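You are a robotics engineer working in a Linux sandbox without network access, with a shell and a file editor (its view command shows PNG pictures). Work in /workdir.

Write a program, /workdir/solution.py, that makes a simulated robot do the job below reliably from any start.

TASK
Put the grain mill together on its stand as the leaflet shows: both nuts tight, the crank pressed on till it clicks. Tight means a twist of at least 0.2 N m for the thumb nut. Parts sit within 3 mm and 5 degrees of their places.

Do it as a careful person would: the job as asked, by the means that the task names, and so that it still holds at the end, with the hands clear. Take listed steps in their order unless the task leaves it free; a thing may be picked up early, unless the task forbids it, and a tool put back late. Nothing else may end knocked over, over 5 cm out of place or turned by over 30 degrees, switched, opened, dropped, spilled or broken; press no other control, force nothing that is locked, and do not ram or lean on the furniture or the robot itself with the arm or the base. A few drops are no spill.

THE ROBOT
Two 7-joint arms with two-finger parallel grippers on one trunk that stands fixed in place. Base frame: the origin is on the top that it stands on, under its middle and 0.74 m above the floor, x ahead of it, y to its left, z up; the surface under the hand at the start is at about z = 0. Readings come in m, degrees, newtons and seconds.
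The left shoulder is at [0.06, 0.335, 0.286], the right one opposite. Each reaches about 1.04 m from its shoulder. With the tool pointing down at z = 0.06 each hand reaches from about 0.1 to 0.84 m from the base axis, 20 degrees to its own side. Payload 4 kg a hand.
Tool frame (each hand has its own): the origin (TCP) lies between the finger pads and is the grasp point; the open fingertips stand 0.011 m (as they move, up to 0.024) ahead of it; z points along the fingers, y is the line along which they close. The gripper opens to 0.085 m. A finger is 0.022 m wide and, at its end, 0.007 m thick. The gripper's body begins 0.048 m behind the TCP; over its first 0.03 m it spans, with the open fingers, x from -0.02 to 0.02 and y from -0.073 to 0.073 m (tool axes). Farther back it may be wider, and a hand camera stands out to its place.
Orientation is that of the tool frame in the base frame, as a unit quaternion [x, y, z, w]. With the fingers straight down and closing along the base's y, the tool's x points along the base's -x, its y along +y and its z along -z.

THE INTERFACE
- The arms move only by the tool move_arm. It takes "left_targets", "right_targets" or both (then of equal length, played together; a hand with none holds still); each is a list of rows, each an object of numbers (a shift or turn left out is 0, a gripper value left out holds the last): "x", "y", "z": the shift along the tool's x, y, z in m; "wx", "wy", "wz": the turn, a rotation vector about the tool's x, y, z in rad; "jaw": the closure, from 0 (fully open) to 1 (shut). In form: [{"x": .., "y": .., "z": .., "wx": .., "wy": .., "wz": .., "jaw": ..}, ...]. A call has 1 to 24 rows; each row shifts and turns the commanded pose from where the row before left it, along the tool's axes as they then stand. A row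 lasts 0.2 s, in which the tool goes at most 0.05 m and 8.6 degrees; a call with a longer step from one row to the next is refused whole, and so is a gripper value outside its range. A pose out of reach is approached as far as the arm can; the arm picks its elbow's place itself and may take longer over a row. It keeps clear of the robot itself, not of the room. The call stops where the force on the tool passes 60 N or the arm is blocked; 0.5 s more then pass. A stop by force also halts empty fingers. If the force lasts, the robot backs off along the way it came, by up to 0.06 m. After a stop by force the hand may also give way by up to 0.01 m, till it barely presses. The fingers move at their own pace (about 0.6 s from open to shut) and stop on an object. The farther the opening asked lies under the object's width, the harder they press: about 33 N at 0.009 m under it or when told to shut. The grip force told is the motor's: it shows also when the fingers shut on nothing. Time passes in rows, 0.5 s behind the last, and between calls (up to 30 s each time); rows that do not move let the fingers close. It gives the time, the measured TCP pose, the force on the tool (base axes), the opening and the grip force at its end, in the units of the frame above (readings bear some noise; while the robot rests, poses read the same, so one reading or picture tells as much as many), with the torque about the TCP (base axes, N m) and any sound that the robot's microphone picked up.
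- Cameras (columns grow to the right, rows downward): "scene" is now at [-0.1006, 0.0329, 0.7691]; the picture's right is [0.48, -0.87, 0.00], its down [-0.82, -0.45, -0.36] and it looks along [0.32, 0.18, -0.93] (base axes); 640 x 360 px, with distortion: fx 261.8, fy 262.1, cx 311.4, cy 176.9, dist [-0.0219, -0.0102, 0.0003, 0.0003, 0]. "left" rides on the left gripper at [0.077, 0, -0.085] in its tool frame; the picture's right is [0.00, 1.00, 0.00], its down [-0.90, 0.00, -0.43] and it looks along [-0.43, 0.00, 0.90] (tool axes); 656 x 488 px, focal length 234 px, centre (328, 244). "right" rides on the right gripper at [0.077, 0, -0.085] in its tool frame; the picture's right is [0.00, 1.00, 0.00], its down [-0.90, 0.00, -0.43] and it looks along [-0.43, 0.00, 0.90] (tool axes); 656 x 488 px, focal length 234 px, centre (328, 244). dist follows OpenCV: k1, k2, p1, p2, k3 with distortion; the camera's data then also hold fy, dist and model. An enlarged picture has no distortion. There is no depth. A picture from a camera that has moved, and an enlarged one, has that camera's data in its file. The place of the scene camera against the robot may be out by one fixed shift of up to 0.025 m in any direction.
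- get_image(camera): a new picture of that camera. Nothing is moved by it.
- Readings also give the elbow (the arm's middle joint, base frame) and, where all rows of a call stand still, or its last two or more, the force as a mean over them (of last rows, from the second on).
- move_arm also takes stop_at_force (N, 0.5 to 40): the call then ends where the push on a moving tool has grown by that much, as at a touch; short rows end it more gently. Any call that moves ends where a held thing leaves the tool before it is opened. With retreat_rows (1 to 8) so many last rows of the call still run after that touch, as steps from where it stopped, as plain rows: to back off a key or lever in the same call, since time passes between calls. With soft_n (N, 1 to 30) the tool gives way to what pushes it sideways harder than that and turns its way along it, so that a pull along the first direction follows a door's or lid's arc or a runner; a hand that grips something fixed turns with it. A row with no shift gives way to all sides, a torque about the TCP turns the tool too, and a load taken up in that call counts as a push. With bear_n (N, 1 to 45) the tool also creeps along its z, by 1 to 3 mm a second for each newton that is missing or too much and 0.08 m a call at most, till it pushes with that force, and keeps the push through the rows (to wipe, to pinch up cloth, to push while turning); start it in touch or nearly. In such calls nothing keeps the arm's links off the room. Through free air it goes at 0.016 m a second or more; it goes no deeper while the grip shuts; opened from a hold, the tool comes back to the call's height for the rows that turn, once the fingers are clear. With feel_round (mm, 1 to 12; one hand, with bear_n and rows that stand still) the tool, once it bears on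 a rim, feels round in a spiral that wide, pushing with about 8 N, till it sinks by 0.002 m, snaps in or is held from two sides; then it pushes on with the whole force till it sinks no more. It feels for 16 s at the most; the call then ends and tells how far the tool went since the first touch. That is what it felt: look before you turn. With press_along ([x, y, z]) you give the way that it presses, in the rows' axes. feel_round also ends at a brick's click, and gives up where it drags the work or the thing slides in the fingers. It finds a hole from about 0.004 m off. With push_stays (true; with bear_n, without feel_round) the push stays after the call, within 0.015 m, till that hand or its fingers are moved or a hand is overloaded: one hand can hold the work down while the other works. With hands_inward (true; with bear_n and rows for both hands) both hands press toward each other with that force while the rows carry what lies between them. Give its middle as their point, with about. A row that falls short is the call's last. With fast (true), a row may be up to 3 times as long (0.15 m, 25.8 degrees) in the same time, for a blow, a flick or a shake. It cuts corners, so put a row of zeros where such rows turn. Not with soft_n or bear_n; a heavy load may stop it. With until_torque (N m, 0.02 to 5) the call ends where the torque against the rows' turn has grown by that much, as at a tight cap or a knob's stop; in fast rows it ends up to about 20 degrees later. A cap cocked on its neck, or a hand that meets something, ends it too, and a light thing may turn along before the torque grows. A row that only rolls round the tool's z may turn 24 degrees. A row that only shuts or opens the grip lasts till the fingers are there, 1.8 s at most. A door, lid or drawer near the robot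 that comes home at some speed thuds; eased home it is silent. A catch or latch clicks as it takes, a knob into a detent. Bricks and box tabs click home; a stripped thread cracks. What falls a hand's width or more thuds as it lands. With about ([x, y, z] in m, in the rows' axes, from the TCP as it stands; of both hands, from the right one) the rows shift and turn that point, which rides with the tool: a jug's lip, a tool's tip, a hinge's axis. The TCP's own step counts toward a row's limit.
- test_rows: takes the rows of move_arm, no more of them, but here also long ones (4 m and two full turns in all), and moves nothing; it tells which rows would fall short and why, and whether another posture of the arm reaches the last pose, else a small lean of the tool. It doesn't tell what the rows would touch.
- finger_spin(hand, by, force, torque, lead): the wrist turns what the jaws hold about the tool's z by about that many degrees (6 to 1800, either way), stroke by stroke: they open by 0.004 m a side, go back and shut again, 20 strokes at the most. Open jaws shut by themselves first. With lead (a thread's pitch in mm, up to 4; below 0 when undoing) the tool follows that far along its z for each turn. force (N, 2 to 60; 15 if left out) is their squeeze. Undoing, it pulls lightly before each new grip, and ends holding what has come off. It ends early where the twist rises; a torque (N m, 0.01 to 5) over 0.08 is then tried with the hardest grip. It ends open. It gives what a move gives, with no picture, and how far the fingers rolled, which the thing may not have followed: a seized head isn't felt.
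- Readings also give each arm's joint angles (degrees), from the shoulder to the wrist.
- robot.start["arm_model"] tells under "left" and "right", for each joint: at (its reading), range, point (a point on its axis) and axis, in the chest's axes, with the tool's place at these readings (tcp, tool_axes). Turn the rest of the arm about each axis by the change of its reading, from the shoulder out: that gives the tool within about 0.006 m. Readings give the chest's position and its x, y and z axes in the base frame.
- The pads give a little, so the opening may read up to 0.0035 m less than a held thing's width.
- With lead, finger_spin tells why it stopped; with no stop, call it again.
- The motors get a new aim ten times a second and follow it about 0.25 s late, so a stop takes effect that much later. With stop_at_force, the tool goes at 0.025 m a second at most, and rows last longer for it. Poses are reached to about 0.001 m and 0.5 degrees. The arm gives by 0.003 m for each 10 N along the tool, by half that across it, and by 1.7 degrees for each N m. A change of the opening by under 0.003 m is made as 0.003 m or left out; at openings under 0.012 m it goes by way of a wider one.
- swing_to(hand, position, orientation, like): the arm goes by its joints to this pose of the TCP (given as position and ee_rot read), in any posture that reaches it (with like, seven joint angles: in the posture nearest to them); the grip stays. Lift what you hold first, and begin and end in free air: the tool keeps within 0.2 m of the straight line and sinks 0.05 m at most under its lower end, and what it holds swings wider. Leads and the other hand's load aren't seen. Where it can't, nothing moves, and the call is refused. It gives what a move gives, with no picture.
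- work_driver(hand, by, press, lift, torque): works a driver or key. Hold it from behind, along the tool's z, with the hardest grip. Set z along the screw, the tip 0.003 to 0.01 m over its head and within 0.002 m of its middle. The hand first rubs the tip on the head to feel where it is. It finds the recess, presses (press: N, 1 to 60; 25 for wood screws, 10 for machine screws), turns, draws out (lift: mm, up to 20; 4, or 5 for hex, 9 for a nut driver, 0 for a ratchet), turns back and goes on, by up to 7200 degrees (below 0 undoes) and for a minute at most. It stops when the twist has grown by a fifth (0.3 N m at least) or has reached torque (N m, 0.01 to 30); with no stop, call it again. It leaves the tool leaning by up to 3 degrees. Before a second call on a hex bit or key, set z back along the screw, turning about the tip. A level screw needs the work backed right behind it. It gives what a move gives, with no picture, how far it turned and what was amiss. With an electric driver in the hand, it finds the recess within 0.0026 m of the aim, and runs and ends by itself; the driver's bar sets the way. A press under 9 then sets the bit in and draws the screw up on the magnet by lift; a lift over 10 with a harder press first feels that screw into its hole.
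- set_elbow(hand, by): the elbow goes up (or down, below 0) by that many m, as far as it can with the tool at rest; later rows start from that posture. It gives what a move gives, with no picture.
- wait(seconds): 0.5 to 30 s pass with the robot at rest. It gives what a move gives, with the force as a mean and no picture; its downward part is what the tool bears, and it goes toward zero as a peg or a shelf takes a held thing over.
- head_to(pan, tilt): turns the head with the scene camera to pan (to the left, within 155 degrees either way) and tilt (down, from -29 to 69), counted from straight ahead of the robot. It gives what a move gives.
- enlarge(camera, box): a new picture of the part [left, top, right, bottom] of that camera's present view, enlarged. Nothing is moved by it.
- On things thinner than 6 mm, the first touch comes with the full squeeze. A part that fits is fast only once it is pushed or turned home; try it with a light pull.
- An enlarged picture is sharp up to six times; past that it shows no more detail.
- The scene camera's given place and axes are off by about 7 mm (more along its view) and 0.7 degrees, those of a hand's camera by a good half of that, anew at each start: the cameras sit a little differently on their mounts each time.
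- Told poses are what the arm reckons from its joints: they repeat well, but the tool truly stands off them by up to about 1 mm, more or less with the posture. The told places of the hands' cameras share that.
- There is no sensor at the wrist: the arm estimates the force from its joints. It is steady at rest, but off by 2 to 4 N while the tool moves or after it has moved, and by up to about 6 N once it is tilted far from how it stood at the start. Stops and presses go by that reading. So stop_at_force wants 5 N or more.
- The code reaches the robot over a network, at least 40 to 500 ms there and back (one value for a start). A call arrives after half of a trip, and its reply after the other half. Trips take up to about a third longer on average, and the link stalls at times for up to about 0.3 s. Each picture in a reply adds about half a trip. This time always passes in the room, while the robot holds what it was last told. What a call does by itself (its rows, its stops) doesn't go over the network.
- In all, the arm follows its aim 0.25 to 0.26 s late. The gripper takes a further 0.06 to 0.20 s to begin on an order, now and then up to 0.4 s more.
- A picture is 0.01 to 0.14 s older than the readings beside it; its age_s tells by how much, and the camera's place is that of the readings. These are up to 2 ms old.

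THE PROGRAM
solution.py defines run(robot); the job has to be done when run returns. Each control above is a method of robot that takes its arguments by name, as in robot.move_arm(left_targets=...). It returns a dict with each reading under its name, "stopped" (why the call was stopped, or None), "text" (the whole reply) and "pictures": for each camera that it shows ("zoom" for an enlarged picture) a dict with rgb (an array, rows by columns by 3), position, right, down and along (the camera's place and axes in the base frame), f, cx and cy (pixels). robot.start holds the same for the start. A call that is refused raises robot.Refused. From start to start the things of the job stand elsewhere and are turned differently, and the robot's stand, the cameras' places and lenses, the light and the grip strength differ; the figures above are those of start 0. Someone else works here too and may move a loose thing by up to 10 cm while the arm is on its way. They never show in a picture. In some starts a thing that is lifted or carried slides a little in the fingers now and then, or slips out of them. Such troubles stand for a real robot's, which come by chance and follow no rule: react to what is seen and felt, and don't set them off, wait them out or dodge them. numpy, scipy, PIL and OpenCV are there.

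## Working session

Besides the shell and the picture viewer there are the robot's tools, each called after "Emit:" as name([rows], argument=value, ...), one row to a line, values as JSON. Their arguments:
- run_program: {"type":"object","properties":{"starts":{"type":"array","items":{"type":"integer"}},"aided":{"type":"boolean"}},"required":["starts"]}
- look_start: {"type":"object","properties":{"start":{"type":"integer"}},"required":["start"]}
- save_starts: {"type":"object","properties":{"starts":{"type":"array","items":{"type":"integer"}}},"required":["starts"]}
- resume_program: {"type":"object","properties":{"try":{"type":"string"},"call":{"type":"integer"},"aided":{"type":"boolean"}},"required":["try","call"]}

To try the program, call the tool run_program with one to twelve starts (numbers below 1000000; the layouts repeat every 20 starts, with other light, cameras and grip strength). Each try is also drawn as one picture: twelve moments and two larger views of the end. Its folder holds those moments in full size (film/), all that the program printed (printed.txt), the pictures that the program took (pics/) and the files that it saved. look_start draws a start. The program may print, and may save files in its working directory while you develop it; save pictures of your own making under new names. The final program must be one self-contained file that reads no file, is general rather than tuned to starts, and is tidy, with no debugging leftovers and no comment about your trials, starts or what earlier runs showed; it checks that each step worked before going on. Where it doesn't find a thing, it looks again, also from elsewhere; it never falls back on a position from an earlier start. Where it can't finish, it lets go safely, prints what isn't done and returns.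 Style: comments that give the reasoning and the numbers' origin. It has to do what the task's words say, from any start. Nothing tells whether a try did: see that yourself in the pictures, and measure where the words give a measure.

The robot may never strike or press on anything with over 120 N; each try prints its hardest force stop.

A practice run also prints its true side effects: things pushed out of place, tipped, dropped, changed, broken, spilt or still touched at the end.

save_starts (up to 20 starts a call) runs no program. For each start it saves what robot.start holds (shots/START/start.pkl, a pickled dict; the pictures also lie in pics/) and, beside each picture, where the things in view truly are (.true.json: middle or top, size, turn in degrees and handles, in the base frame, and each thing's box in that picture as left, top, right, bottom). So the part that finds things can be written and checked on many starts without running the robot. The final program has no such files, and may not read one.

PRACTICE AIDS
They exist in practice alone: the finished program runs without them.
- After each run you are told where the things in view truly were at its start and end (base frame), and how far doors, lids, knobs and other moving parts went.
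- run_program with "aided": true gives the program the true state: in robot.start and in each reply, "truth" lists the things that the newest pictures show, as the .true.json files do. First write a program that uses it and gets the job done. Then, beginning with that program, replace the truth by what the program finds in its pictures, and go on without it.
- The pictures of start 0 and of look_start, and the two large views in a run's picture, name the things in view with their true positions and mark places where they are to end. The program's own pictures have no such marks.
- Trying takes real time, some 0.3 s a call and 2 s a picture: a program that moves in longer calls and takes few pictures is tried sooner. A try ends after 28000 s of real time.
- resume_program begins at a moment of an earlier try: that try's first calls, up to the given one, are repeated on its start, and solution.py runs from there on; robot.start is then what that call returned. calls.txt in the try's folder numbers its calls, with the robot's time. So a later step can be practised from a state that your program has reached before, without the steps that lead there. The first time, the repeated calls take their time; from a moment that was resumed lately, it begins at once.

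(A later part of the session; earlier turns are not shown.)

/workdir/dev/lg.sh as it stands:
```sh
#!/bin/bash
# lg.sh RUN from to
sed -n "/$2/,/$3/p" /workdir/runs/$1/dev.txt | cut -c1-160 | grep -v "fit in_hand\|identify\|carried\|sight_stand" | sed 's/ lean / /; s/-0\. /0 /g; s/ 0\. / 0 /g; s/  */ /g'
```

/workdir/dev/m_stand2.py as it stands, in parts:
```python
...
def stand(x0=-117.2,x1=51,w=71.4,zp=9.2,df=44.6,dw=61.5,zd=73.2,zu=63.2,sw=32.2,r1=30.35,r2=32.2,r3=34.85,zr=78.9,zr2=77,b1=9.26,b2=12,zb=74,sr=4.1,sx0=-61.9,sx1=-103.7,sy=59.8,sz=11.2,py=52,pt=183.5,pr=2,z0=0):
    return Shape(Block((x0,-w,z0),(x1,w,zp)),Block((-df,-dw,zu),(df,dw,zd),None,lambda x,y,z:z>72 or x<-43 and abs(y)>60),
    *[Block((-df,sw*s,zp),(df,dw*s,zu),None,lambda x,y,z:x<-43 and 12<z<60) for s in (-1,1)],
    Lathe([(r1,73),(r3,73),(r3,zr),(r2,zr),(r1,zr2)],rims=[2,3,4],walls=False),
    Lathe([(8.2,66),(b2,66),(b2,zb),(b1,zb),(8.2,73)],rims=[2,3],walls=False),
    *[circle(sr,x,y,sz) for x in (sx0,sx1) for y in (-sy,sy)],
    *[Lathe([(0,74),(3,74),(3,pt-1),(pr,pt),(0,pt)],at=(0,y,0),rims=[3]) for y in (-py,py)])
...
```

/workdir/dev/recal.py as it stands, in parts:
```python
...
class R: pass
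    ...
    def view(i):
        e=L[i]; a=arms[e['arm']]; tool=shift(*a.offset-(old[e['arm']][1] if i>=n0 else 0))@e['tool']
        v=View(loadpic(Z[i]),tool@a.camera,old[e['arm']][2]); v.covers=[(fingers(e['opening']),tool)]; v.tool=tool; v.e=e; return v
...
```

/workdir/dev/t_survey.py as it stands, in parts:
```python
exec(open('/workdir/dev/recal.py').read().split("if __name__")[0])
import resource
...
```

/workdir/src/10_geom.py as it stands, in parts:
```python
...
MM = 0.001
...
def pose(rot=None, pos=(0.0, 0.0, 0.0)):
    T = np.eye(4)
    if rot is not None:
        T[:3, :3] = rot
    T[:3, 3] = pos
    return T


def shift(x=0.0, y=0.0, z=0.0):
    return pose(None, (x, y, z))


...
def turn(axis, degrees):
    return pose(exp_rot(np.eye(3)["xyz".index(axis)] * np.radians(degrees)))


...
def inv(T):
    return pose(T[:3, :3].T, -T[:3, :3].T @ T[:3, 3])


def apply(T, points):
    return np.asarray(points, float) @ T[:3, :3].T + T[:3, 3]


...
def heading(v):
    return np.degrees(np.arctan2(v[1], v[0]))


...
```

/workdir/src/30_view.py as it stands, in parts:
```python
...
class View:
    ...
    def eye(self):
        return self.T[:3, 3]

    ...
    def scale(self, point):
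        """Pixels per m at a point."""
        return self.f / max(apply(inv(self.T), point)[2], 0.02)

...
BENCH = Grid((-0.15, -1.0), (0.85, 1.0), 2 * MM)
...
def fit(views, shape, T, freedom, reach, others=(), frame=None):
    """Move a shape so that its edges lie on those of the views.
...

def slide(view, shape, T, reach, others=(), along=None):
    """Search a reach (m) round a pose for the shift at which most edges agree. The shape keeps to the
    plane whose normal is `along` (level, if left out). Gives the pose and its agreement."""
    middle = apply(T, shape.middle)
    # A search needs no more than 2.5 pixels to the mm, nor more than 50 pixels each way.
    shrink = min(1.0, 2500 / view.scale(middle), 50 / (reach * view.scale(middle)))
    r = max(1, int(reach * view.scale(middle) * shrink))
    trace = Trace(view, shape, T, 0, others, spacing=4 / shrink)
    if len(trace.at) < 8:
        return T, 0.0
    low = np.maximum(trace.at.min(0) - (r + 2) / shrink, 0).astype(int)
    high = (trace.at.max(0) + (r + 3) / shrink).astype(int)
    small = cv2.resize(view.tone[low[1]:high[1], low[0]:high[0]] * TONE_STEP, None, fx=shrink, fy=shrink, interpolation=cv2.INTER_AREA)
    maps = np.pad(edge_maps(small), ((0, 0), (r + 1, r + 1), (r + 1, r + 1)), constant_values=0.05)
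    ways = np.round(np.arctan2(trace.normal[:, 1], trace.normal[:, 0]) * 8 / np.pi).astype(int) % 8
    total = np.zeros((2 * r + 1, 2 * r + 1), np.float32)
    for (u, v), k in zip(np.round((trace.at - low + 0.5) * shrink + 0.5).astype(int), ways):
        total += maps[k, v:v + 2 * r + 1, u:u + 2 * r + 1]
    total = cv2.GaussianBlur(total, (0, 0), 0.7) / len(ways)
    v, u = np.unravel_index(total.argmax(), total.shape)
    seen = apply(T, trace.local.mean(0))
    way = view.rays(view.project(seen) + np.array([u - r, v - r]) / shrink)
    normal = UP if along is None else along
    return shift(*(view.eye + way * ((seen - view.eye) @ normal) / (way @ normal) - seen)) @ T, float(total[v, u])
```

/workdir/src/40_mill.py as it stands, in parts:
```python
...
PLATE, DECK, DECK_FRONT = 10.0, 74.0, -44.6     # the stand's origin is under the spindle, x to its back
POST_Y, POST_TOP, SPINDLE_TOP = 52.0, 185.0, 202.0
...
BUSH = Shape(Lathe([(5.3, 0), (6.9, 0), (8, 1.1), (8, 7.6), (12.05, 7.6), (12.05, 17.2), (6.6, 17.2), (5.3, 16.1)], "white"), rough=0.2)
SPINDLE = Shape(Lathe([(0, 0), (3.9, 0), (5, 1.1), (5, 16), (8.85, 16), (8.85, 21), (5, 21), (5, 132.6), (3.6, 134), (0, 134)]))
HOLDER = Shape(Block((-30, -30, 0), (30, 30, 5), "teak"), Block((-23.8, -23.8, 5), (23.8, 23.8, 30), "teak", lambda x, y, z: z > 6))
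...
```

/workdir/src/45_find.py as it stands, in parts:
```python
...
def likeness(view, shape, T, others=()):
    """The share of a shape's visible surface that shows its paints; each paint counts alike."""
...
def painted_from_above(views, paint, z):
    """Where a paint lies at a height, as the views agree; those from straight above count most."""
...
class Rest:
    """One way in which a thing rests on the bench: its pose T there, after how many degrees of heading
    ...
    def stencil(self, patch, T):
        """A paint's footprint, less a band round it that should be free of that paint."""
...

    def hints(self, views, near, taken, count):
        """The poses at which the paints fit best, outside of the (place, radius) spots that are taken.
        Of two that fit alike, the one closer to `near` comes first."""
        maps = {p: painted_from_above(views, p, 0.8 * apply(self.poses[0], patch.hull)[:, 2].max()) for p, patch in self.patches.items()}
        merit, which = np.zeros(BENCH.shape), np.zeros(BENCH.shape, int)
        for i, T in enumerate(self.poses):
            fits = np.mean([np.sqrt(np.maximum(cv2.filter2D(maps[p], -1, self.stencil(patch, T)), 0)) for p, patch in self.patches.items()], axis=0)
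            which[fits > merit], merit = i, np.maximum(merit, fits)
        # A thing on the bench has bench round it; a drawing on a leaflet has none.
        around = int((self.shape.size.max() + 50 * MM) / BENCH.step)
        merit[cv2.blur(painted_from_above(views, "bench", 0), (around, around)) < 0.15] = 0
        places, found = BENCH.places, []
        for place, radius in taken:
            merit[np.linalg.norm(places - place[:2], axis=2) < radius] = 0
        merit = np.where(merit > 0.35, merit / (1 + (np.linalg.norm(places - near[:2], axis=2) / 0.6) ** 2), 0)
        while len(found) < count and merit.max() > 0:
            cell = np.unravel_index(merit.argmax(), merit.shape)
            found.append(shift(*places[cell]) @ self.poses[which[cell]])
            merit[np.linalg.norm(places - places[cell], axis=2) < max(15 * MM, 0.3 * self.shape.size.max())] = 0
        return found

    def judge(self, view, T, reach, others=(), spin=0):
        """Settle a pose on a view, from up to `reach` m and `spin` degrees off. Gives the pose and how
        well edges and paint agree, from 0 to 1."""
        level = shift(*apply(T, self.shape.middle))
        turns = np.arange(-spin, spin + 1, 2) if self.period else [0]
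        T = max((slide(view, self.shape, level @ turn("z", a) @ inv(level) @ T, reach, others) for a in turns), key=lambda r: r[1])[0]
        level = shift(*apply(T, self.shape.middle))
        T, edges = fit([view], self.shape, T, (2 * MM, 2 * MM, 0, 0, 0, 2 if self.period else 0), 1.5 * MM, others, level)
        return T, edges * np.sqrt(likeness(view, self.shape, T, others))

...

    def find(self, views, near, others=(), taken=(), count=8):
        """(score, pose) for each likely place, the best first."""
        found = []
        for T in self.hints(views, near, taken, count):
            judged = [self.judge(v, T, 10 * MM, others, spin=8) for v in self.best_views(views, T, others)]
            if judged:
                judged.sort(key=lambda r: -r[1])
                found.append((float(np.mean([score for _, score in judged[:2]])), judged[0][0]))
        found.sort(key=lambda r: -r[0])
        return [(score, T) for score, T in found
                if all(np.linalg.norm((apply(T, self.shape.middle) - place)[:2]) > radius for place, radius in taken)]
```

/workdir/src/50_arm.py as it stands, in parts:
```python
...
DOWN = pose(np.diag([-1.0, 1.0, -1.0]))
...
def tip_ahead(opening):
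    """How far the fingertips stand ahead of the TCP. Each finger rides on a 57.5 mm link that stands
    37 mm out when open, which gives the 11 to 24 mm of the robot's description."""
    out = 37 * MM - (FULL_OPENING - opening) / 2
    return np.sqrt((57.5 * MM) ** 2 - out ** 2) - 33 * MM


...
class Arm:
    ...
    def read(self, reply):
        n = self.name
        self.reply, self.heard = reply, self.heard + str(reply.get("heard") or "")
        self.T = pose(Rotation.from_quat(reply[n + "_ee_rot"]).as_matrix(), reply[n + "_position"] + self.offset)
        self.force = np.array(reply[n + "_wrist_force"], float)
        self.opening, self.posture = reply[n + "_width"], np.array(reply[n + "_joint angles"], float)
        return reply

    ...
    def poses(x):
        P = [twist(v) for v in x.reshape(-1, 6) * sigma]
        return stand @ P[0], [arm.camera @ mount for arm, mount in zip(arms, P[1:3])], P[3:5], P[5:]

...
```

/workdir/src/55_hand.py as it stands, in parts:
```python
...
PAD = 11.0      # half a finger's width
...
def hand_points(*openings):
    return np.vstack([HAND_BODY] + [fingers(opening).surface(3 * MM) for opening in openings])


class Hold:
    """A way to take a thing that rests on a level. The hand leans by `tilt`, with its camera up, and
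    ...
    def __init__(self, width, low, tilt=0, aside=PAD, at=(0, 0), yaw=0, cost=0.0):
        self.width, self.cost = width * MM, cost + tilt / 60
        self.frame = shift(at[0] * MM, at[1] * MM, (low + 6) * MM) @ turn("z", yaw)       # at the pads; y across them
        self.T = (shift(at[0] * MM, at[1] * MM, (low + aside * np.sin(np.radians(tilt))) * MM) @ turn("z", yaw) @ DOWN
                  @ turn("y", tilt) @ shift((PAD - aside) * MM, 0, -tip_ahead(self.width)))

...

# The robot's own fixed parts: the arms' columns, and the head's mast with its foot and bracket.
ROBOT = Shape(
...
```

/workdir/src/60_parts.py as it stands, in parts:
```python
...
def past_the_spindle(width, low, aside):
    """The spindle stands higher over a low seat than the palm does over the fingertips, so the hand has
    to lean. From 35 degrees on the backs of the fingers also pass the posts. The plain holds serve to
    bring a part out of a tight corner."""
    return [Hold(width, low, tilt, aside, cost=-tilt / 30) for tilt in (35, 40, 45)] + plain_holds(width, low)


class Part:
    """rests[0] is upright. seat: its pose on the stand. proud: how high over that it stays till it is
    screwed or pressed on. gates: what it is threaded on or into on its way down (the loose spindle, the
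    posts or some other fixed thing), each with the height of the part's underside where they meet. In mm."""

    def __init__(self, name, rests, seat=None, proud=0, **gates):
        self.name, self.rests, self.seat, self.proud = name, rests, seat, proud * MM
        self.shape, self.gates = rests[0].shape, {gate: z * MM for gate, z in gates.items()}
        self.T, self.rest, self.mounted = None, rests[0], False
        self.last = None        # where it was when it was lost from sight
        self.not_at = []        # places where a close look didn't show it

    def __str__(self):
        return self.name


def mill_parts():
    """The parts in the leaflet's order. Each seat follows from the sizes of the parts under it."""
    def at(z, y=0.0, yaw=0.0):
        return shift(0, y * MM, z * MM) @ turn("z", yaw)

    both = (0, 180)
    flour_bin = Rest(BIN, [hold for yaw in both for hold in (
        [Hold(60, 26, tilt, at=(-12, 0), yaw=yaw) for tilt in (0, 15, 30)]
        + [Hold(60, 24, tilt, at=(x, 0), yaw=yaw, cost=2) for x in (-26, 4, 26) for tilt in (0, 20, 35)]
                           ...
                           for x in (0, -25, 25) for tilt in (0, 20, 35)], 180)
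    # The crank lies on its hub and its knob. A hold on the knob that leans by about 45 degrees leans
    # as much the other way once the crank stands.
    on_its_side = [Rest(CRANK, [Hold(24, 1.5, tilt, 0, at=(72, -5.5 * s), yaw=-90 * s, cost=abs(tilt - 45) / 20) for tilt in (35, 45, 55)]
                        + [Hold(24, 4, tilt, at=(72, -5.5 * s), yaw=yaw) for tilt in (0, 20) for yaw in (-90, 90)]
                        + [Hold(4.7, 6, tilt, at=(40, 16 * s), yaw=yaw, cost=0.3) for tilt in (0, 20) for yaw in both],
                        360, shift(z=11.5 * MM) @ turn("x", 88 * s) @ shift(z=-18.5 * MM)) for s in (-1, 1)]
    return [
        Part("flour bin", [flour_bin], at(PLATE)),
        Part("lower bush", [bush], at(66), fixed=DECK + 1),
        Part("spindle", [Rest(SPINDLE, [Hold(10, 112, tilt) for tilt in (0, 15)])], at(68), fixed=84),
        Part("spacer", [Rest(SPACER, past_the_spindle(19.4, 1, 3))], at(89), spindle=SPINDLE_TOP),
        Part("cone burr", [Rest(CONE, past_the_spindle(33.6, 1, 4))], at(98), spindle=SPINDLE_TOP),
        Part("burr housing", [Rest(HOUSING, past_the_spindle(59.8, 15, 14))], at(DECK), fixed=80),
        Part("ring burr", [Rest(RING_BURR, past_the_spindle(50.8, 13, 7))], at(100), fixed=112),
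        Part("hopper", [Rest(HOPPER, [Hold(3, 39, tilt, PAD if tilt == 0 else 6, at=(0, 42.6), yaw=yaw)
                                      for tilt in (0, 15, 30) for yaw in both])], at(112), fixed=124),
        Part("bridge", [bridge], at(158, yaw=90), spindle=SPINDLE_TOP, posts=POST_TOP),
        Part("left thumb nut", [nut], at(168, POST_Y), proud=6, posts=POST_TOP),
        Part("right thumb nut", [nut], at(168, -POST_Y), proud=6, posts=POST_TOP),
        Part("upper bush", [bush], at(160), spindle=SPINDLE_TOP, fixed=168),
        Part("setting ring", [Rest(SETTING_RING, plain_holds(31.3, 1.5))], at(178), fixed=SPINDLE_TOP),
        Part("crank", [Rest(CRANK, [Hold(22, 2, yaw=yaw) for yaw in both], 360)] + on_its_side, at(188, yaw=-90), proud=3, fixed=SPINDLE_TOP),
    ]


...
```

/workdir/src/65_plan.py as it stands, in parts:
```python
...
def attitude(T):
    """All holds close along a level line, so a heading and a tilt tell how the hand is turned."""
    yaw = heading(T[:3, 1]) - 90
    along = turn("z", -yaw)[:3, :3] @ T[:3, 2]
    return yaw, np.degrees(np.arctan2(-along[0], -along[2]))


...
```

View /tmp/m.png

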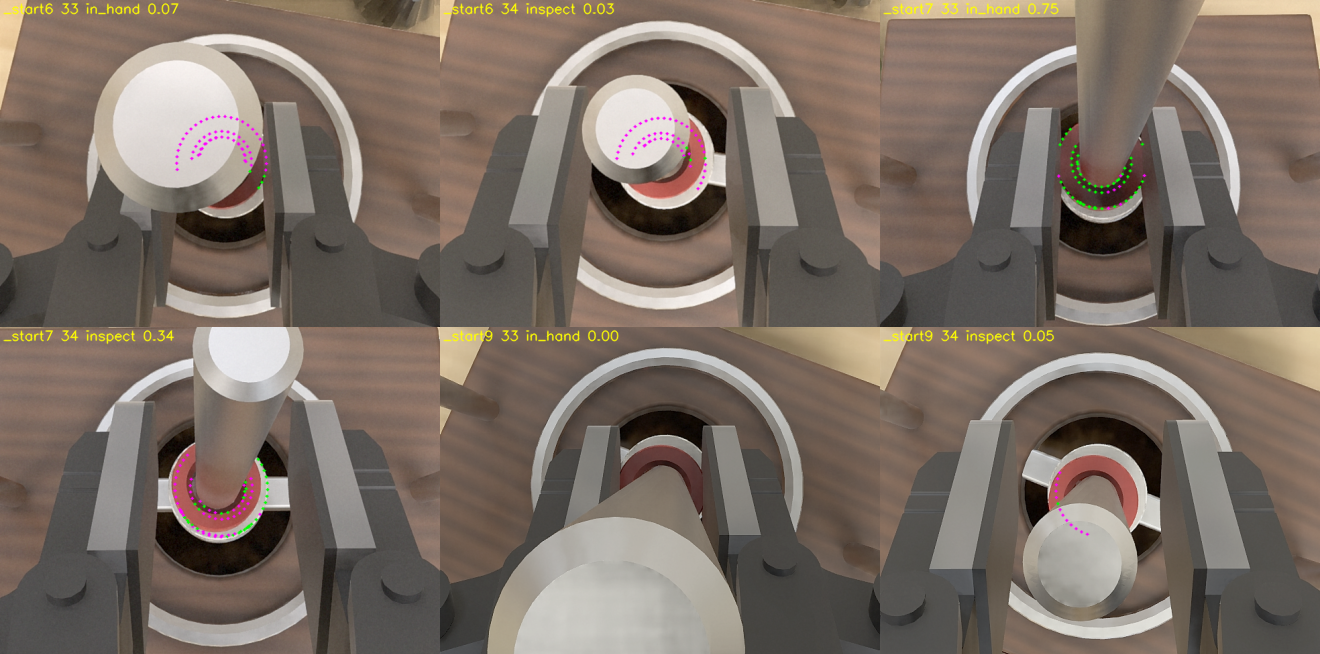

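```bash
cd /workdir; dev/lg.sh 018_start8 "== ring burr" "== hopper" | cut -c1-170; grep -h "gauge" runs/018*/dev.txt | awk '$5>0.5 || $6>0.5 && $5=="slid"' | cut -c1-100; grep -c . runs/018*/dev.txt; for s in 2 10; do dev/lg.sh 018_start$s "== flour" "ZZZ" | grep "lowered\|feel\|==.*crank\|snap\|rolled\|MISHAP\|via\|no swing\|no reach\|REFUSED" | cut -c1-130; done
```

```text
[293 646] == ring burr MB 319
[293 646] route left tilt 40 pick 0.9 place 2.7 
[300 663] judge [-0.8 1.4 0 ] [0. 0 0.] 0.87 v052 err [ 1.1 -0.4 0 ] 0.0/0
[303 667] judge [-0.5 0.8 0 ] [0. 0 0.] 0.50 v053 err [ 0.5 0.4 0 ] 0.0/0
[310 674] fit note_grasp [-0.2 0.2 0 ] [ 0 0 0.] 0.55 v054 err [0.4 0.6 0 ] 0.2/0
[311 676] taken, opening 50.4
[313 678] stop: row 4 (left hand): the held thing left the tool; the comman | F [-0.8 -1.1 0.5] z 88.5 {}
[314 679] MISHAP in put_on/thread/carry/check_grip the ring burr slipped out
[314 679] search ring burr [ 331.8 -216.1 64.4]
[324 713] route left tilt 40 pick 0.9 place 2.7 
[330 738] judge [-0.4 -0.1 0 ] [0. 0 0.] 0.86 v056 err [ 1. 0 -0.] 0.0/0
[333 742] judge [-0.5 0.3 0 ] [0. 0 0.] 0.43 v057 err [ 0.5 0.2 0 ] 0.0/0
[340 750] fit note_grasp [-0.3 0.3 0 ] [0 0 0.] 0.56 v058 err [ 0.5 0.5 0 ] 0.3/0
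[341 752] taken, opening 50.4
[346 762] gauge slid 0.50 agreement 0.81 err [-0.3 0.5 0.2] 0.4/2
[351 769] stop: row 10 (left hand): TOUCH by as muc | F [-2.8 -1.3 1.2] z 136.3 {}
[351 769] lowered to [ 0.1 -0.1 0.5]
[352 771] pressed (12,) {} [0 -0.4 0.1] F [-4.4 -0.9 10.4]
[354 772] gauge slid 0.42 agreement 0.70 err [-0.1 0.2 0 ] 0.5/0
[358 777] fit inspect [ 0.9 -0.5 -0.6] [ 0.1 0 0 ] 0.77 v063 err [ 0.7 0.1 -0.6] 0.1/0
[358 777] == hopper MB 319
[ 87  297]    gauge slid 1.20 agreement 0.47  err [ 0.1  0.7 -0.9] lean 1.1/0
[177  452]    gauge slid 0.89 agreement 0.40  err [ 0.1 -0.2 -4.9] lean 1.8/1
[354  731]    gauge slid 1.51 agreement 0.65  err [-0.1 -0.5 -0. ] lean 2.4/2
[392  810]    gauge slid 1.34 agreement 0.81  err [ 0.5  0.3 -0.2] lean 0.8/0
[ 87  310]    gauge slid 0.23 agreement 0.60  err [-1.3  0.   0. ] lean 0.1/0
[178  477]    gauge slid 1.17 agreement 0.34  err [ 1.3 -0.4 -5.7] lean 1.4/1
[356  757]    gauge slid 0.80 agreement 0.37  err [ 1.3  1.4 -2.2] lean 0.3/4
[393  827]    gauge slid 0.53 agreement 0.66  err [ 0.1 -0.8 -0.8] lean 0.5/0
[ 86  290]    gauge slid 0.13 agreement 0.49  err [-0.3  0.4 -0.3] lean 0.1/0
[ 87  301]    gauge slid 1.47 agreement 0.49  err [-0.6  0.2  0.9] lean 3.2/2
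[176  428]    gauge slid 0.56 agreement 0.70  err [-0.5 -0.3  0.4] lean 0.6/0
[352  661]    gauge slid 0.81 agreement 0.26  err [-1.5 -1.5 -7.4] lean 1.3/5
[596 1332]    gauge slid 0.92 agreement 0.55  err [-0.9  1.7  0.1] lean 88.6/90
[624 1389]    gauge slid 1.06 agreement 0.51  err [-1.3  1.4 -0.3] lean 1.6/1
[ 87  295]    gauge slid 0.15 agreement 0.51  err [-0.6 -0.8 -0.2] lean 0.2/0
[177  456]    gauge slid 0.53 agreement 0.40  err [ 1.8  1.2 -0.4] lean 0.9/2
[ 86  332]    gauge slid 0.12 agreement 0.61  err [ 0.3 -0.3 -0.1] lean 0.2/0
[ 86  303]    gauge slid 1.01 agreement 0.51  err [ 0.4 -0.1 -0.5] lean 0.6/0
[177  458]    gauge slid 0.56 agreement 0.40  err [ 1.1  2.2 -0.1] lean 1.2/3
[388  820]    gauge slid 0.92 agreement 0.69  err [-0.2  0.8 -0.2] lean 1.7/2
[696 1609]    gauge slid 0.67 agreement 0.69  err [ 0.2 -0.5 -0.3] lean 1.4/1
[ 87  325]    gauge slid 0.08 agreement 0.50  err [0.2 0.3 0.5] lean 0.1/0
[176  481]    gauge slid 0.71 agreement 0.50  err [-0.4  0.1 -8.2] lean 2.1/1
runs/018_start10/dev.txt:294
runs/018_start2/dev.txt:292
runs/018_start4/dev.txt:61
runs/018_start5/dev.txt:300
runs/018_start6/dev.txt:103
runs/018_start7/dev.txt:133
runs/018_start8/dev.txt:319
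runs/018_start9/dev.txt:112
[138 396] lowered to [-0.2 -0.2 5.4]
[140 416] pressed (20,) {'feel_round': 2} [0.1 0.1 1.4] F [3.4 5. 6.6]
[174 471] lowered to [ 0.1 -0.3 1.6]
[212 534] lowered to [-0.1 -0.1 1.6]
[249 588] lowered to [1.3 0.9 1.1]
[284 638] lowered to [-0.5 0.3 0 ]
[318 687] lowered to [ 0.9 0.1 -0.1]
[353 754] lowered to [ 0.4 -0.1 -0.2]
[389 806] lowered to [0 -0.6 10.1]
[391 826] pressed (20,) {'feel_round': 2} [-0.7 0.3 -0.8] F [ 1.8 -3.6 7.4]
[426 877] lowered to [ 0.1 -0.6 5.9]
[442 957] stop: None | F [-1.4 1.6 -0.4] z 198.1 {'fingers rolled': 900.0, 'strokes': 6}
[444 1030] stop: None | F [-0.7 2.1 -1.6] z 199.7 {'fingers rolled': 890.0, 'strokes': 6}
[446 1093] stop: the twist at the wrist rose to the torque asked for | F [-1.1 1.3 -2.1] z 199.1 {'fingers rolled': 453.0, 'stroke
[478 1140] lowered to [-0.5 0.5 5.8]
[494 1221] stop: None | F [ 1.2 -0.7 1.3] z 197.5 {'fingers rolled': 940.0, 'strokes': 6}
[496 1294] stop: None | F [1.2 0 0.6] z 197.6 {'fingers rolled': 900.0, 'strokes': 6}
[498 1343] stop: the twist at the wrist rose to the torque asked for | F [ 1.6 -0.6 1.1] z 199.2 {'fingers rolled': 187.0, 'stroke
[510 1411] stop: the twist at the wrist rose to the torque asked for | F [-0.1 -1.4 1. ] z 201.9 {'fingers rolled': 401.0, 'stroke
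[542 1466] lowered to [-0.2 0.2 0 ]
[576 1522] lowered to [0.1 0.1 0.1]
[583 1530] == crank MB 305
[583 1530] route left tilt 45 pick 0.9 place 0.7 via spot
[637 1618] lowered to [0.1 0.7 3.1]
[638 1620] stop: None | F [ 0 2.4 12.4] z 215.4 {'heard': 'snap'}
[138 375] lowered to [-0.4 -0.2 6.4]
[140 394] pressed (20,) {'feel_round': 2} [0 0 0.6] F [-0.2 -3. 7.4]
[174 448] lowered to [ 0.7 -0.1 1.2]
[210 502] lowered to [ 0.2 -0.1 1. ]
[247 557] lowered to [ 0.4 -0.5 0.1]
[282 609] lowered to [ 0.5 -0.1 0.1]
[316 664] lowered to [ 0.2 -0.3 -0.1]
[351 728] lowered to [-0.3 0.3 -0.1]
[388 791] lowered to [ 0.3 -0.2 5.5]
[390 809] pressed (20,) {'feel_round': 2} [-0.1 0.1 -1.3] F [ 0.5 -0.2 1.7]
[425 864] lowered to [-0.5 -0.7 5.8]
[441 949] stop: None | F [-1. 0.5 -0.9] z 196.8 {'fingers rolled': 940.0, 'strokes': 6}
[443 1010] stop: None | F [-0.2 0.2 -2. ] z 197.8 {'fingers rolled': 720.0, 'strokes': 5}
[445 1087] stop: the twist at the wrist rose to the torque asked for | F [ 0 -1.3 -1.3] z 198.5 {'fingers rolled': 553.0, 'strokes
[477 1137] lowered to [-0.1 0.1 5.9]
[493 1218] stop: None | F [ 1.3 0.7 -1.4] z 198.2 {'fingers rolled': 900.0, 'strokes': 6}
[495 1291] stop: None | F [ 1.5 -0.2 0 ] z 197.5 {'fingers rolled': 900.0, 'strokes': 6}
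[497 1339] stop: it turns too hard, or the strokes slip, at about 0.32 N m | F [ 1.1 0.8 -0.5] z 199.3 {'fingers rolled': 186.0, '
[509 1379] stop: the twist at the wrist rose to the torque asked for | F [ 0.4 -1.2 -1.8] z 200.0 {'fingers rolled': 200.0, 'strok
[540 1421] lowered to [ 0.5 -0.8 32.3]
[542 1429] pressed (20,) {'feel_round': 2} [-1.4 0.7 -1.2] F [2.1 0.7 2.3]
[576 1481] lowered to [ 0.1 0.3 -0.3]
[583 1490] == crank MB 319
[583 1490] route left tilt 35 pick 1.8 place 0.7 via spot
[639 1600] lowered to [ 0.3 -0.4 1.8]
[654 1622] stop: None | F [-5.4 -5.9 30.3] z 230.3 {'heard': 'snap'}
```

```bash
cd /workdir; cp -r src /tmp/src_018; python3 - <<'E'
import sys; sys.path.insert(0,'/workdir/dev'); from ed import ed
ed('30_view.py',
"def slide(view, shape, T, reach, others=(), along=None):","def slide(view, shape, T, reach, others=(), along=None, grain=0.4 * MM):",
'''plane whose normal is `along` (level, if left out). Gives the pose and its agreement."""''',
'''plane whose normal is `along` (level, if left out). It works on pixels of the size `grain`, or on
    coarser ones where the reach would be over 50 of them. Gives the pose and its agreement."""''',
"""    # A search needs no more than 2.5 pixels to the mm, nor more than 50 pixels each way.
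    shrink = min(1.0, 2500 / view.scale(middle), 50 / (reach * view.scale(middle)))
""","""    shrink = min(1.0, 1 / (max(grain, reach / 50) * view.scale(middle)))
""")
ed('40_mill.py',"(5, 132.6), (3.6, 134), (0, 134)]))","(5, 132.6), (3.6, 134), (0, 134)], \"tin\"))")
ed('45_find.py',
("    def hints(self","    def judge("),'''    def hints(self, views, near, taken, count, level):
        """The poses on a level at which the paints fit best, outside of the (place, radius) spots that
        are taken. Of two that fit alike, the one closer to `near` comes first."""
        z, extent = level
        maps = {p: painted_from_above(views, p, z + 0.8 * apply(self.poses[0], patch.hull)[:, 2].max()) for p, patch in self.patches.items()}
        merit, which = np.zeros(BENCH.shape), np.zeros(BENCH.shape, int)
        for i, T in enumerate(self.poses):
            fits = np.mean([np.sqrt(np.maximum(cv2.filter2D(maps[p], -1, self.stencil(patch, T)), 0)) for p, patch in self.patches.items()], axis=0)
            which[fits > merit], merit = i, np.maximum(merit, fits)
        if extent is None:
            # A thing on the bench has bench round it; a drawing on a leaflet has none.
            around = int((self.shape.size.max() + 50 * MM) / BENCH.step)
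            extent = cv2.blur(painted_from_above(views, "bench", 0), (around, around)) > 0.15
        places, found = BENCH.places, []
        for place, radius in taken:
            merit[np.linalg.norm(places - place[:2], axis=2) < radius] = 0
        merit = np.where(extent & (merit > 0.35), merit / (1 + (np.linalg.norm(places - near[:2], axis=2) / 0.6) ** 2), 0)
        while len(found) < count and merit.max() > 0:
            cell = np.unravel_index(merit.argmax(), merit.shape)
            found.append(shift(*places[cell], z) @ self.poses[which[cell]])
            merit[np.linalg.norm(places - places[cell], axis=2) < max(15 * MM, 0.3 * self.shape.size.max())] = 0
        return found

''',
'''    def find(self, views, near, others=(), taken=(), count=8):
        """(score, pose) for each likely place, the best first."""''','''    def find(self, views, near, others=(), taken=(), count=8, level=(0.0, None)):
        """(score, pose) for each likely place, the best first. level: the bench, or a height with the cells that have it."""''',
"self.hints(views, near, taken, count):","self.hints(views, near, taken, count, level):",
"""> radius for place, radius in taken)]
""",'''> radius for place, radius in taken)]


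def work_out(views, shape, turns, place, others):
    """How a shape lies that is near a place and about on its level, in one of the turns (to within
    about 8 degrees). Gives the pose and how well edges and paint agree."""
    tried = []
    for R in turns:
        T = shift(*place - (*apply(R, shape.middle)[:2], apply(R, shape.hull)[:, 2].min())) @ R
        slid = [slide(v, shape, T, 15 * MM, others, grain=min(shape.size.max() / 40, 1.2 * MM)) for v in views]
        tried.append((sum(score for _, score in slid), pose(R[:3, :3], np.median([P[:3, 3] for P, _ in slid], axis=0))))
    found = []
    for _, T in sorted(tried, key=lambda t: -t[0])[:12]:
        for reach in (3 * MM, MM):
            T, edges = fit(views, shape, T, (3 * MM, 3 * MM, 4 * MM, 8, 8, 4), reach, others, shift(*apply(T, shape.middle)))
        found.append((T, edges * np.sqrt(np.mean([likeness(v, shape, T, others) for v in views]))))
    return max(found, key=lambda f: f[1])
''')
ed('55_hand.py',
("        self.width, self.cost = width * MM","# The robot's own fixed"),'''        self.width, self.cost = width * MM, cost + abs(tilt) / 60
        spot = shift(at[0] * MM, at[1] * MM, (low + aside * np.sin(np.radians(tilt))) * MM) @ turn("z", yaw)
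        self.frame = shift(z=5 * MM) @ spot       # at the pads; y across them
        self.T = spot @ DOWN @ turn("y", tilt) @ shift((PAD - aside) * MM, 0, -tip_ahead(self.width))


def holds_at(opening, width):
    """Whether the jaws read as they should on a width. The pads give by up to 3.5 mm."""
    return max(width - 4.5 * MM, 1.2 * MM) < opening < width + 3.5 * MM


''')
ed('60_parts.py',
("class Part:","def mill_parts"),'''class Tumble:
    """How a round part is handled once it has fallen over. On its side its axis leans by `side`. It is
    gripped across `width`, at `height` along its axis and `aside` from it (mm)."""

    def __init__(self, width, height, side=90.0, aside=0.0, two_sided=False):
        self.width, self.spot, self.side, self.two_sided = width, np.array([0, aside, height]) * MM, side, two_sided

    def rest(self, shape, degrees):
        """The part leaning by so much, with holds that stand it up or lay it on its side."""
        holds = [hold for goal in (0, self.side) if abs(degrees - goal) < 120 for hold in self.holds(shape, degrees, goal)]
        return Rest(shape, holds, 0 if degrees == 180 else 360, leaning(shape, degrees))

    def holds(self, shape, now, then):
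        """The hand leans one way to take the part and about as much the other way to put it down."""
        before, after = leaning(shape, now), leaning(shape, then)
        spot, turned = apply(before, self.spot), after @ inv(before)
        for yaw, more in itertools.product((0, 180), (0, 8, 16, 30)):
            tilt = (now - then) / 2 * (1 if yaw == 0 else -1)
            tilt += np.copysign(more, tilt + 1e-6)  * (1 if tilt >= 0 else -1)      # the camera can't dip far, so favour its rising
            axes = (turn("z", yaw) @ DOWN @ turn("y", tilt))[:3, :3]
            # Draw the pads back till their corners clear the bench both times. If the part then slips
            # off their tips, let it be dropped the last few mm.
            for drop in (0, 2.5 * MM, 5 * MM):
                tip = spot + 8 * MM * axes[:, 2]
                for T, floor in [(np.eye(4), 1.5 * MM), (turned, MM - drop)] * 8:
                    corners = apply(T, [tip + s * PAD * MM * axes[:, 0] for s in (-1, 1)])
                    tip = tip + T[2, :3] * max(0, floor - corners[:, 2].min())
                if (tip - spot) @ axes[:, 2] > 2.5 * MM - drop / 2:
                    yield Hold(self.width, tip[2] / MM - PAD * np.sin(np.radians(tilt)), tilt, at=tip[:2] / MM, yaw=yaw,
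                               cost=drop / (5 * MM) + more / 30 + 0.5 * (tilt < -20))
                    break


def leaning(shape, degrees):
    T = turn("y", degrees)
    return shift(z=-apply(T, shape.hull)[:, 2].min()) @ T


class Part:
    """rests[0] is upright. seat: its pose on the stand. proud: how high over that it stays till it is
    screwed or pressed on. gates: what it is threaded on or into on its way down (the loose spindle, the
    posts or some other fixed thing), each with the height of the part's underside where they meet. In mm."""

    def __init__(self, name, rests, seat=None, tumble=None, proud=0, **gates):
        self.name, self.shape, self.seat, self.tumble, self.proud = name, rests[0].shape, seat, tumble, proud * MM
        self.rests = rests + ([tumble.rest(self.shape, tumble.side)] if tumble else [])
        self.gates = {gate: z * MM for gate, z in gates.items()}
        self.T, self.rest = None, rests[0]
        self.mounted = self.done = False
        self.last = None        # where it was when it was lost from sight
        self.not_at = []        # places where a close look didn't show it

    def __str__(self):
        return self.name

    def lose(self, T):
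        self.T, self.last = None, apply(T, self.shape.middle)

    def turns(self):
        """The ways in which it may be turned. A short, round part may lean at any angle."""
        if not self.tumble or self.shape is SPINDLE:
            return [turn("z", h) @ rest.T for rest in self.rests for h in range(0, rest.period or 1, 4)]
        return [turn("z", h) @ turn("y", a) for a in range(0, 91 if self.tumble.two_sided else 181, 15)
                for h in np.linspace(0, 360, 1 + int(24 * np.sin(np.radians(a))), endpoint=False)]

    def settle(self, T):
        """Take a measured pose for the part's, made exact where it is near to a rest or a level."""
        middle = apply(T, self.shape.middle)
        if self.tumble:
            axis = T[:3, 2] * (-1 if self.tumble.two_sided and T[2, 2] < 0 else 1)
            degrees = np.degrees(np.arccos(np.clip(axis[2], -1, 1)))
            degrees = next((a for a in (0, self.tumble.side, 180) if abs(a - degrees) < 6), degrees)
            self.rest, yaw = self.tumble.rest(self.shape, degrees) if degrees else self.rests[0], heading(axis)
        else:
            self.rest = max(self.rests, key=lambda rest: rest.T[2, :3] @ T[2, :3])
            yaw = heading((T @ inv(self.rest.T))[:, 0])
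        T = turn("z", yaw) @ self.rest.T
        T = shift(*middle - apply(T, self.shape.middle)) @ T
        low = apply(T, self.shape.hull)[:, 2].min()
        self.T = shift(z=next((z * MM - low for z in (0, PLATE, DECK) if abs(z * MM - low) < 3 * MM), 0)) @ T


''',
"tilt += np.copysign(more, tilt + 1e-6)  * (1 if tilt >= 0 else -1)      # the camera can't dip far, so favour its rising","tilt += more        # the camera can't dip far",
"""            tilt = (now - then) / 2 * (1 if yaw == 0 else -1)
            tilt += more        # the camera can't dip far
""","""            # The camera can't dip as far as it can rise, so the larger share goes to the end where it is up.
            tilt = (now - then) / 2 * (1 if yaw == 0 else -1) + more
""",
"""    return [
        Part("flour bin\"""","""    bush_over, nut_over = Tumble(23.6, 12.5), Tumble(25.6, 9.3)
    return [
        Part("flour bin\"""",
"[bush], at(66), ","[bush], at(66), bush_over, ","[bush], at(160), ","[bush], at(160), bush_over, ",
"at(68), fixed","at(68), Tumble(10, 120, 92), fixed","at(89), spindle","at(89), Tumble(19.4, 4.5, two_sided=True), spindle",
"at(98), spindle","at(98), Tumble(32, 5, 104), spindle","at(DECK), fixed","at(DECK), Tumble(59.8, 19), fixed",
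"at(100), fixed","at(100), Tumble(50.8, 12), fixed","for yaw in both])], at(112), fixed","for yaw in both])], at(112), Tumble(3, 44, 69, 42.6), fixed",
"at(168, POST_Y), proud","at(168, POST_Y), nut_over, proud","at(168, -POST_Y), proud","at(168, -POST_Y), nut_over, proud",
"at(178), fixed","at(178), Tumble(31.3, 5, two_sided=True), fixed")
E
cat > dev/t_holds2.py <<'E'
exec(open('/workdir/dev/dv.py').read())
for p in mill_parts():
    if not p.tumble or p.name.startswith(('upper','right')): continue
    for now,then in ((p.tumble.side,0),(180,p.tumble.side),(50,0),(p.tumble.side,)*2):
        s=''
        b,a=leaning(p.shape,now),leaning(p.shape,then)
        for h in p.tumble.holds(p.shape,now,then):
            pts=hand_points(h.width); g=inv(b)@h.T
            lo1,lo2=apply(h.T,pts)[:,2].min()/MM,apply(a@g,pts)[:,2].min()/MM
            d=(tip_ahead(h.width)-apply(inv(g),p.tumble.spot)[2])/MM
            # does the part hit the hand?
            inner=hand_points(h.width+2*MM); q=apply(g,inner); r=np.hypot(q[:,0],q[:,1]); pr=p.shape.solids[0].profile
            hit=sum(cv2.pointPolygonTest(np.float32(pr*1000),(float(x*1000),float(z*1000)),False)>0 for x,z in zip(r[r<0.05],q[r<0.05,2]))
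            if lo1>0 and lo2>-6: s+=f" {attitude(h.T)[1]:.0f}>{attitude(a@g)[1]:.0f}:d{d:.0f},{lo2:.0f}{'!%d'%hit if hit else ''}"
        print(p.name[-6:],now,then,s)
E
UPTO=69 python3 dev/t_holds2.py
```

```text
r bush 90.0 0  45>-45:d5,1 53>-37:d5,1 61>-29:d6,1 -45>45:d5,1 -37>53:d5,1 -29>61:d5,1
r bush 180 90.0  45>-45:d1,-1 53>-37:d2,-1 61>-29:d3,-0 -45>45:d1,-1 -37>53:d0,-2 -29>61:d0,-1
r bush 50 0  25>-25:d8,1 33>-17:d7,2 41>-9:d7,4 55>5:d7,5 -25>25:d8,1 -17>33:d7,1 -9>41:d7,1 5>55:d7,1
r bush 90.0 90.0  -0>-0:d8,4 8>8:d8,3 16>16:d8,1 30>30:d6,2 -0>-0:d8,4 8>8:d8,3 16>16:d8,1 30>30:d6,2
pindle 92 0  46>-46:d1,106 54>-38:d2,107 62>-30:d4,107 -46>46:d1,106 -38>54:d1,106 -30>62:d1,106 -16>76:d1,88
pindle 180 92  44>-44:d3,-1 52>-36:d3,-2 60>-28:d3,-2 -44>44:d3,-1 -36>52:d4,-1 -28>60:d3,1
pindle 50 0  25>-25:d8,108 33>-17:d8,109 41>-9:d8,110 55>5:d8,111 -25>25:d8,108 -17>33:d8,107 -9>41:d8,107 5>55:d8,106
pindle 92 92  -0>0:d4,2 8>8:d3,2 16>16:d1,1 30>30:d1,1 -0>-0:d4,2 8>8:d3,2 16>16:d1,1 30>30:d1,2
spacer 90.0 0  45>-45:d1,-4 53>-37:d1,-4 61>-29:d2,-4 -45>45:d1,-4 -37>53:d1,-4 -29>61:d2,-4
spacer 180 90.0  45>-45:d0,-3 53>-37:d2,-3 61>-29:d2,-1 -45>45:d0,-3
spacer 50 0  25>-25:d2,-1 33>-17:d3,-2 41>-9:d4,-1 55>5:d3,1 -25>25:d2,-2 -17>33:d2,-1 -9>41:d2,-1 5>55:d4,-2
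spacer 90.0 90.0  -0>-0:d8,2 8>8:d7,2 16>16:d6,2 30>30:d5,2 -0>-0:d8,2 8>8:d7,2 16>16:d6,2 30>30:d5,2
e burr 104 0  52>-52:d2,-1 60>-44:d2,-1 -52>52:d2,-1 -44>60:d3,-2 -36>68:d3,-2
e burr 180 104  38>-38:d8,2 46>-30:d8,3 54>-22:d8,4 68>-8:d8,6 -38>38:d8,2 -30>46:d8,2 -22>54:d8,2 -8>68:d8,-1
e burr 50 0  25>-25:d3,-2 33>-17:d4,-1 41>-9:d5,-2 55>5:d3,1 -25>25:d3,-2 -17>33:d3,-2 -9>41:d3,-2 5>55:d4,-1
e burr 104 104  -0>0:d8,7 8>8:d8,6 16>16:d8,5 30>30:d8,3 -0>-0:d8,7 8>8:d8,6 16>16:d8,5 30>30:d8,3
ousing 90.0 0  45>-45:d8,6!4 53>-37:d8,6!2 61>-29:d8,7 -45>45:d8,6!4 -37>53:d8,5!6 -29>61:d8,6!6
ousing 180 90.0  45>-45:d8,16!4 53>-37:d8,17!6 61>-29:d8,18!6 -45>45:d8,16!4 -37>53:d8,16!2 -29>61:d8,16 -15>75:d8,-2
ousing 50 0  25>-25:d8,7 33>-17:d8,8 41>-9:d8,9 55>5:d8,10 -25>25:d8,7 -17>33:d8,6 -9>41:d8,6!2 5>55:d8,5!6
ousing 90.0 90.0  -0>-0:d8,22 8>8:d8,20 16>16:d8,19!2 30>30:d8,17!6 -0>-0:d8,22 8>8:d8,20 16>16:d8,19!2 30>30:d8,17!6
g burr 90.0 0  45>-45:d6,1 53>-37:d6,1 61>-29:d7,1 -45>45:d6,1 -37>53:d6,1 -29>61:d7,1
g burr 180 90.0  45>-45:d6,12 53>-37:d6,12 61>-29:d7,13 -45>45:d6,12 -37>53:d6,12 -29>61:d6,12 -15>75:d8,-6
g burr 50 0  25>-25:d7,1 33>-17:d8,1 41>-9:d8,2 55>5:d8,3 -25>25:d7,1 -17>33:d7,1 -9>41:d6,1 5>55:d7,1
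g burr 90.0 90.0  -0>-0:d8,17 8>8:d8,16 16>16:d8,15 30>30:d8,13 -0>-0:d8,17 8>8:d8,16 16>16:d8,15 30>30:d8,13
hopper 69 0  34>-34:d8,31!13 42>-26:d8,32!13 50>-18:d8,33!12 64>-5:d8,35!10 -34>34:d8,31!13 -26>42:d8,31!14 -18>50:d8,30!19 -4>64:d8,31!57
hopper 180 69  56>-56:d0,19!238 64>-48:d2,25!245
hopper 50 0  25>-25:d8,32!12 33>-17:d8,33!13 41>-9:d8,34!10 55>5:d8,35!10 -25>25:d8,32!12 -17>33:d8,31!13 -9>41:d8,31!14 5>55:d8,30!25
hopper 69 69  -0>-0:d8,35!86 8>8:d8,34!41 16>16:d8,33!22 30>30:d8,31!15 -0>0:d8,35!86 8>8:d8,34!112 16>16:d8,33!131 30>30:d8,31!187
mb nut 90.0 0  45>-45:d3,1 53>-37:d3,1 61>-29:d3,1 -45>45:d3,1 -37>53:d3,1 -29>61:d5,1
mb nut 180 90.0  45>-45:d1,-1 53>-37:d2,-0 61>-29:d3,1 -45>45:d1,-1 -37>53:d0,-1 -29>61:d0,-1
mb nut 50 0  25>-25:d5,1 33>-17:d5,1 41>-9:d6,1 55>5:d7,2 -25>25:d5,1 -17>33:d4,1 -9>41:d4,1 5>55:d5,1
mb nut 90.0 90.0  -0>-0:d8,5 8>8:d8,3 16>16:d8,2 30>30:d7,2 -0>-0:d8,5 8>8:d8,3 16>16:d8,2 30>30:d7,1
g ring 90.0 0  45>-45:d3,-1 53>-37:d3,-1 61>-29:d3,-2 -45>45:d3,-2 -37>53:d4,-2 -29>61:d3,1
g ring 180 90.0  45>-45:d1,2 53>-37:d2,3 61>-29:d3,4 -45>45:d1,2 -37>53:d0,2 -29>61:d0,2
g ring 50 0  25>-25:d3,-1 33>-17:d4,-2 41>-9:d5,-2 55>5:d3,1 -25>25:d3,-2 -17>33:d3,-1 -9>41:d3,-2 5>55:d4,-2
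g ring 90.0 90.0  -0>-0:d8,8 8>8:d8,6 16>16:d8,5 30>30:d8,3 -0>-0:d8,8 8>8:d8,6 16>16:d8,5 30>30:d8,3
```

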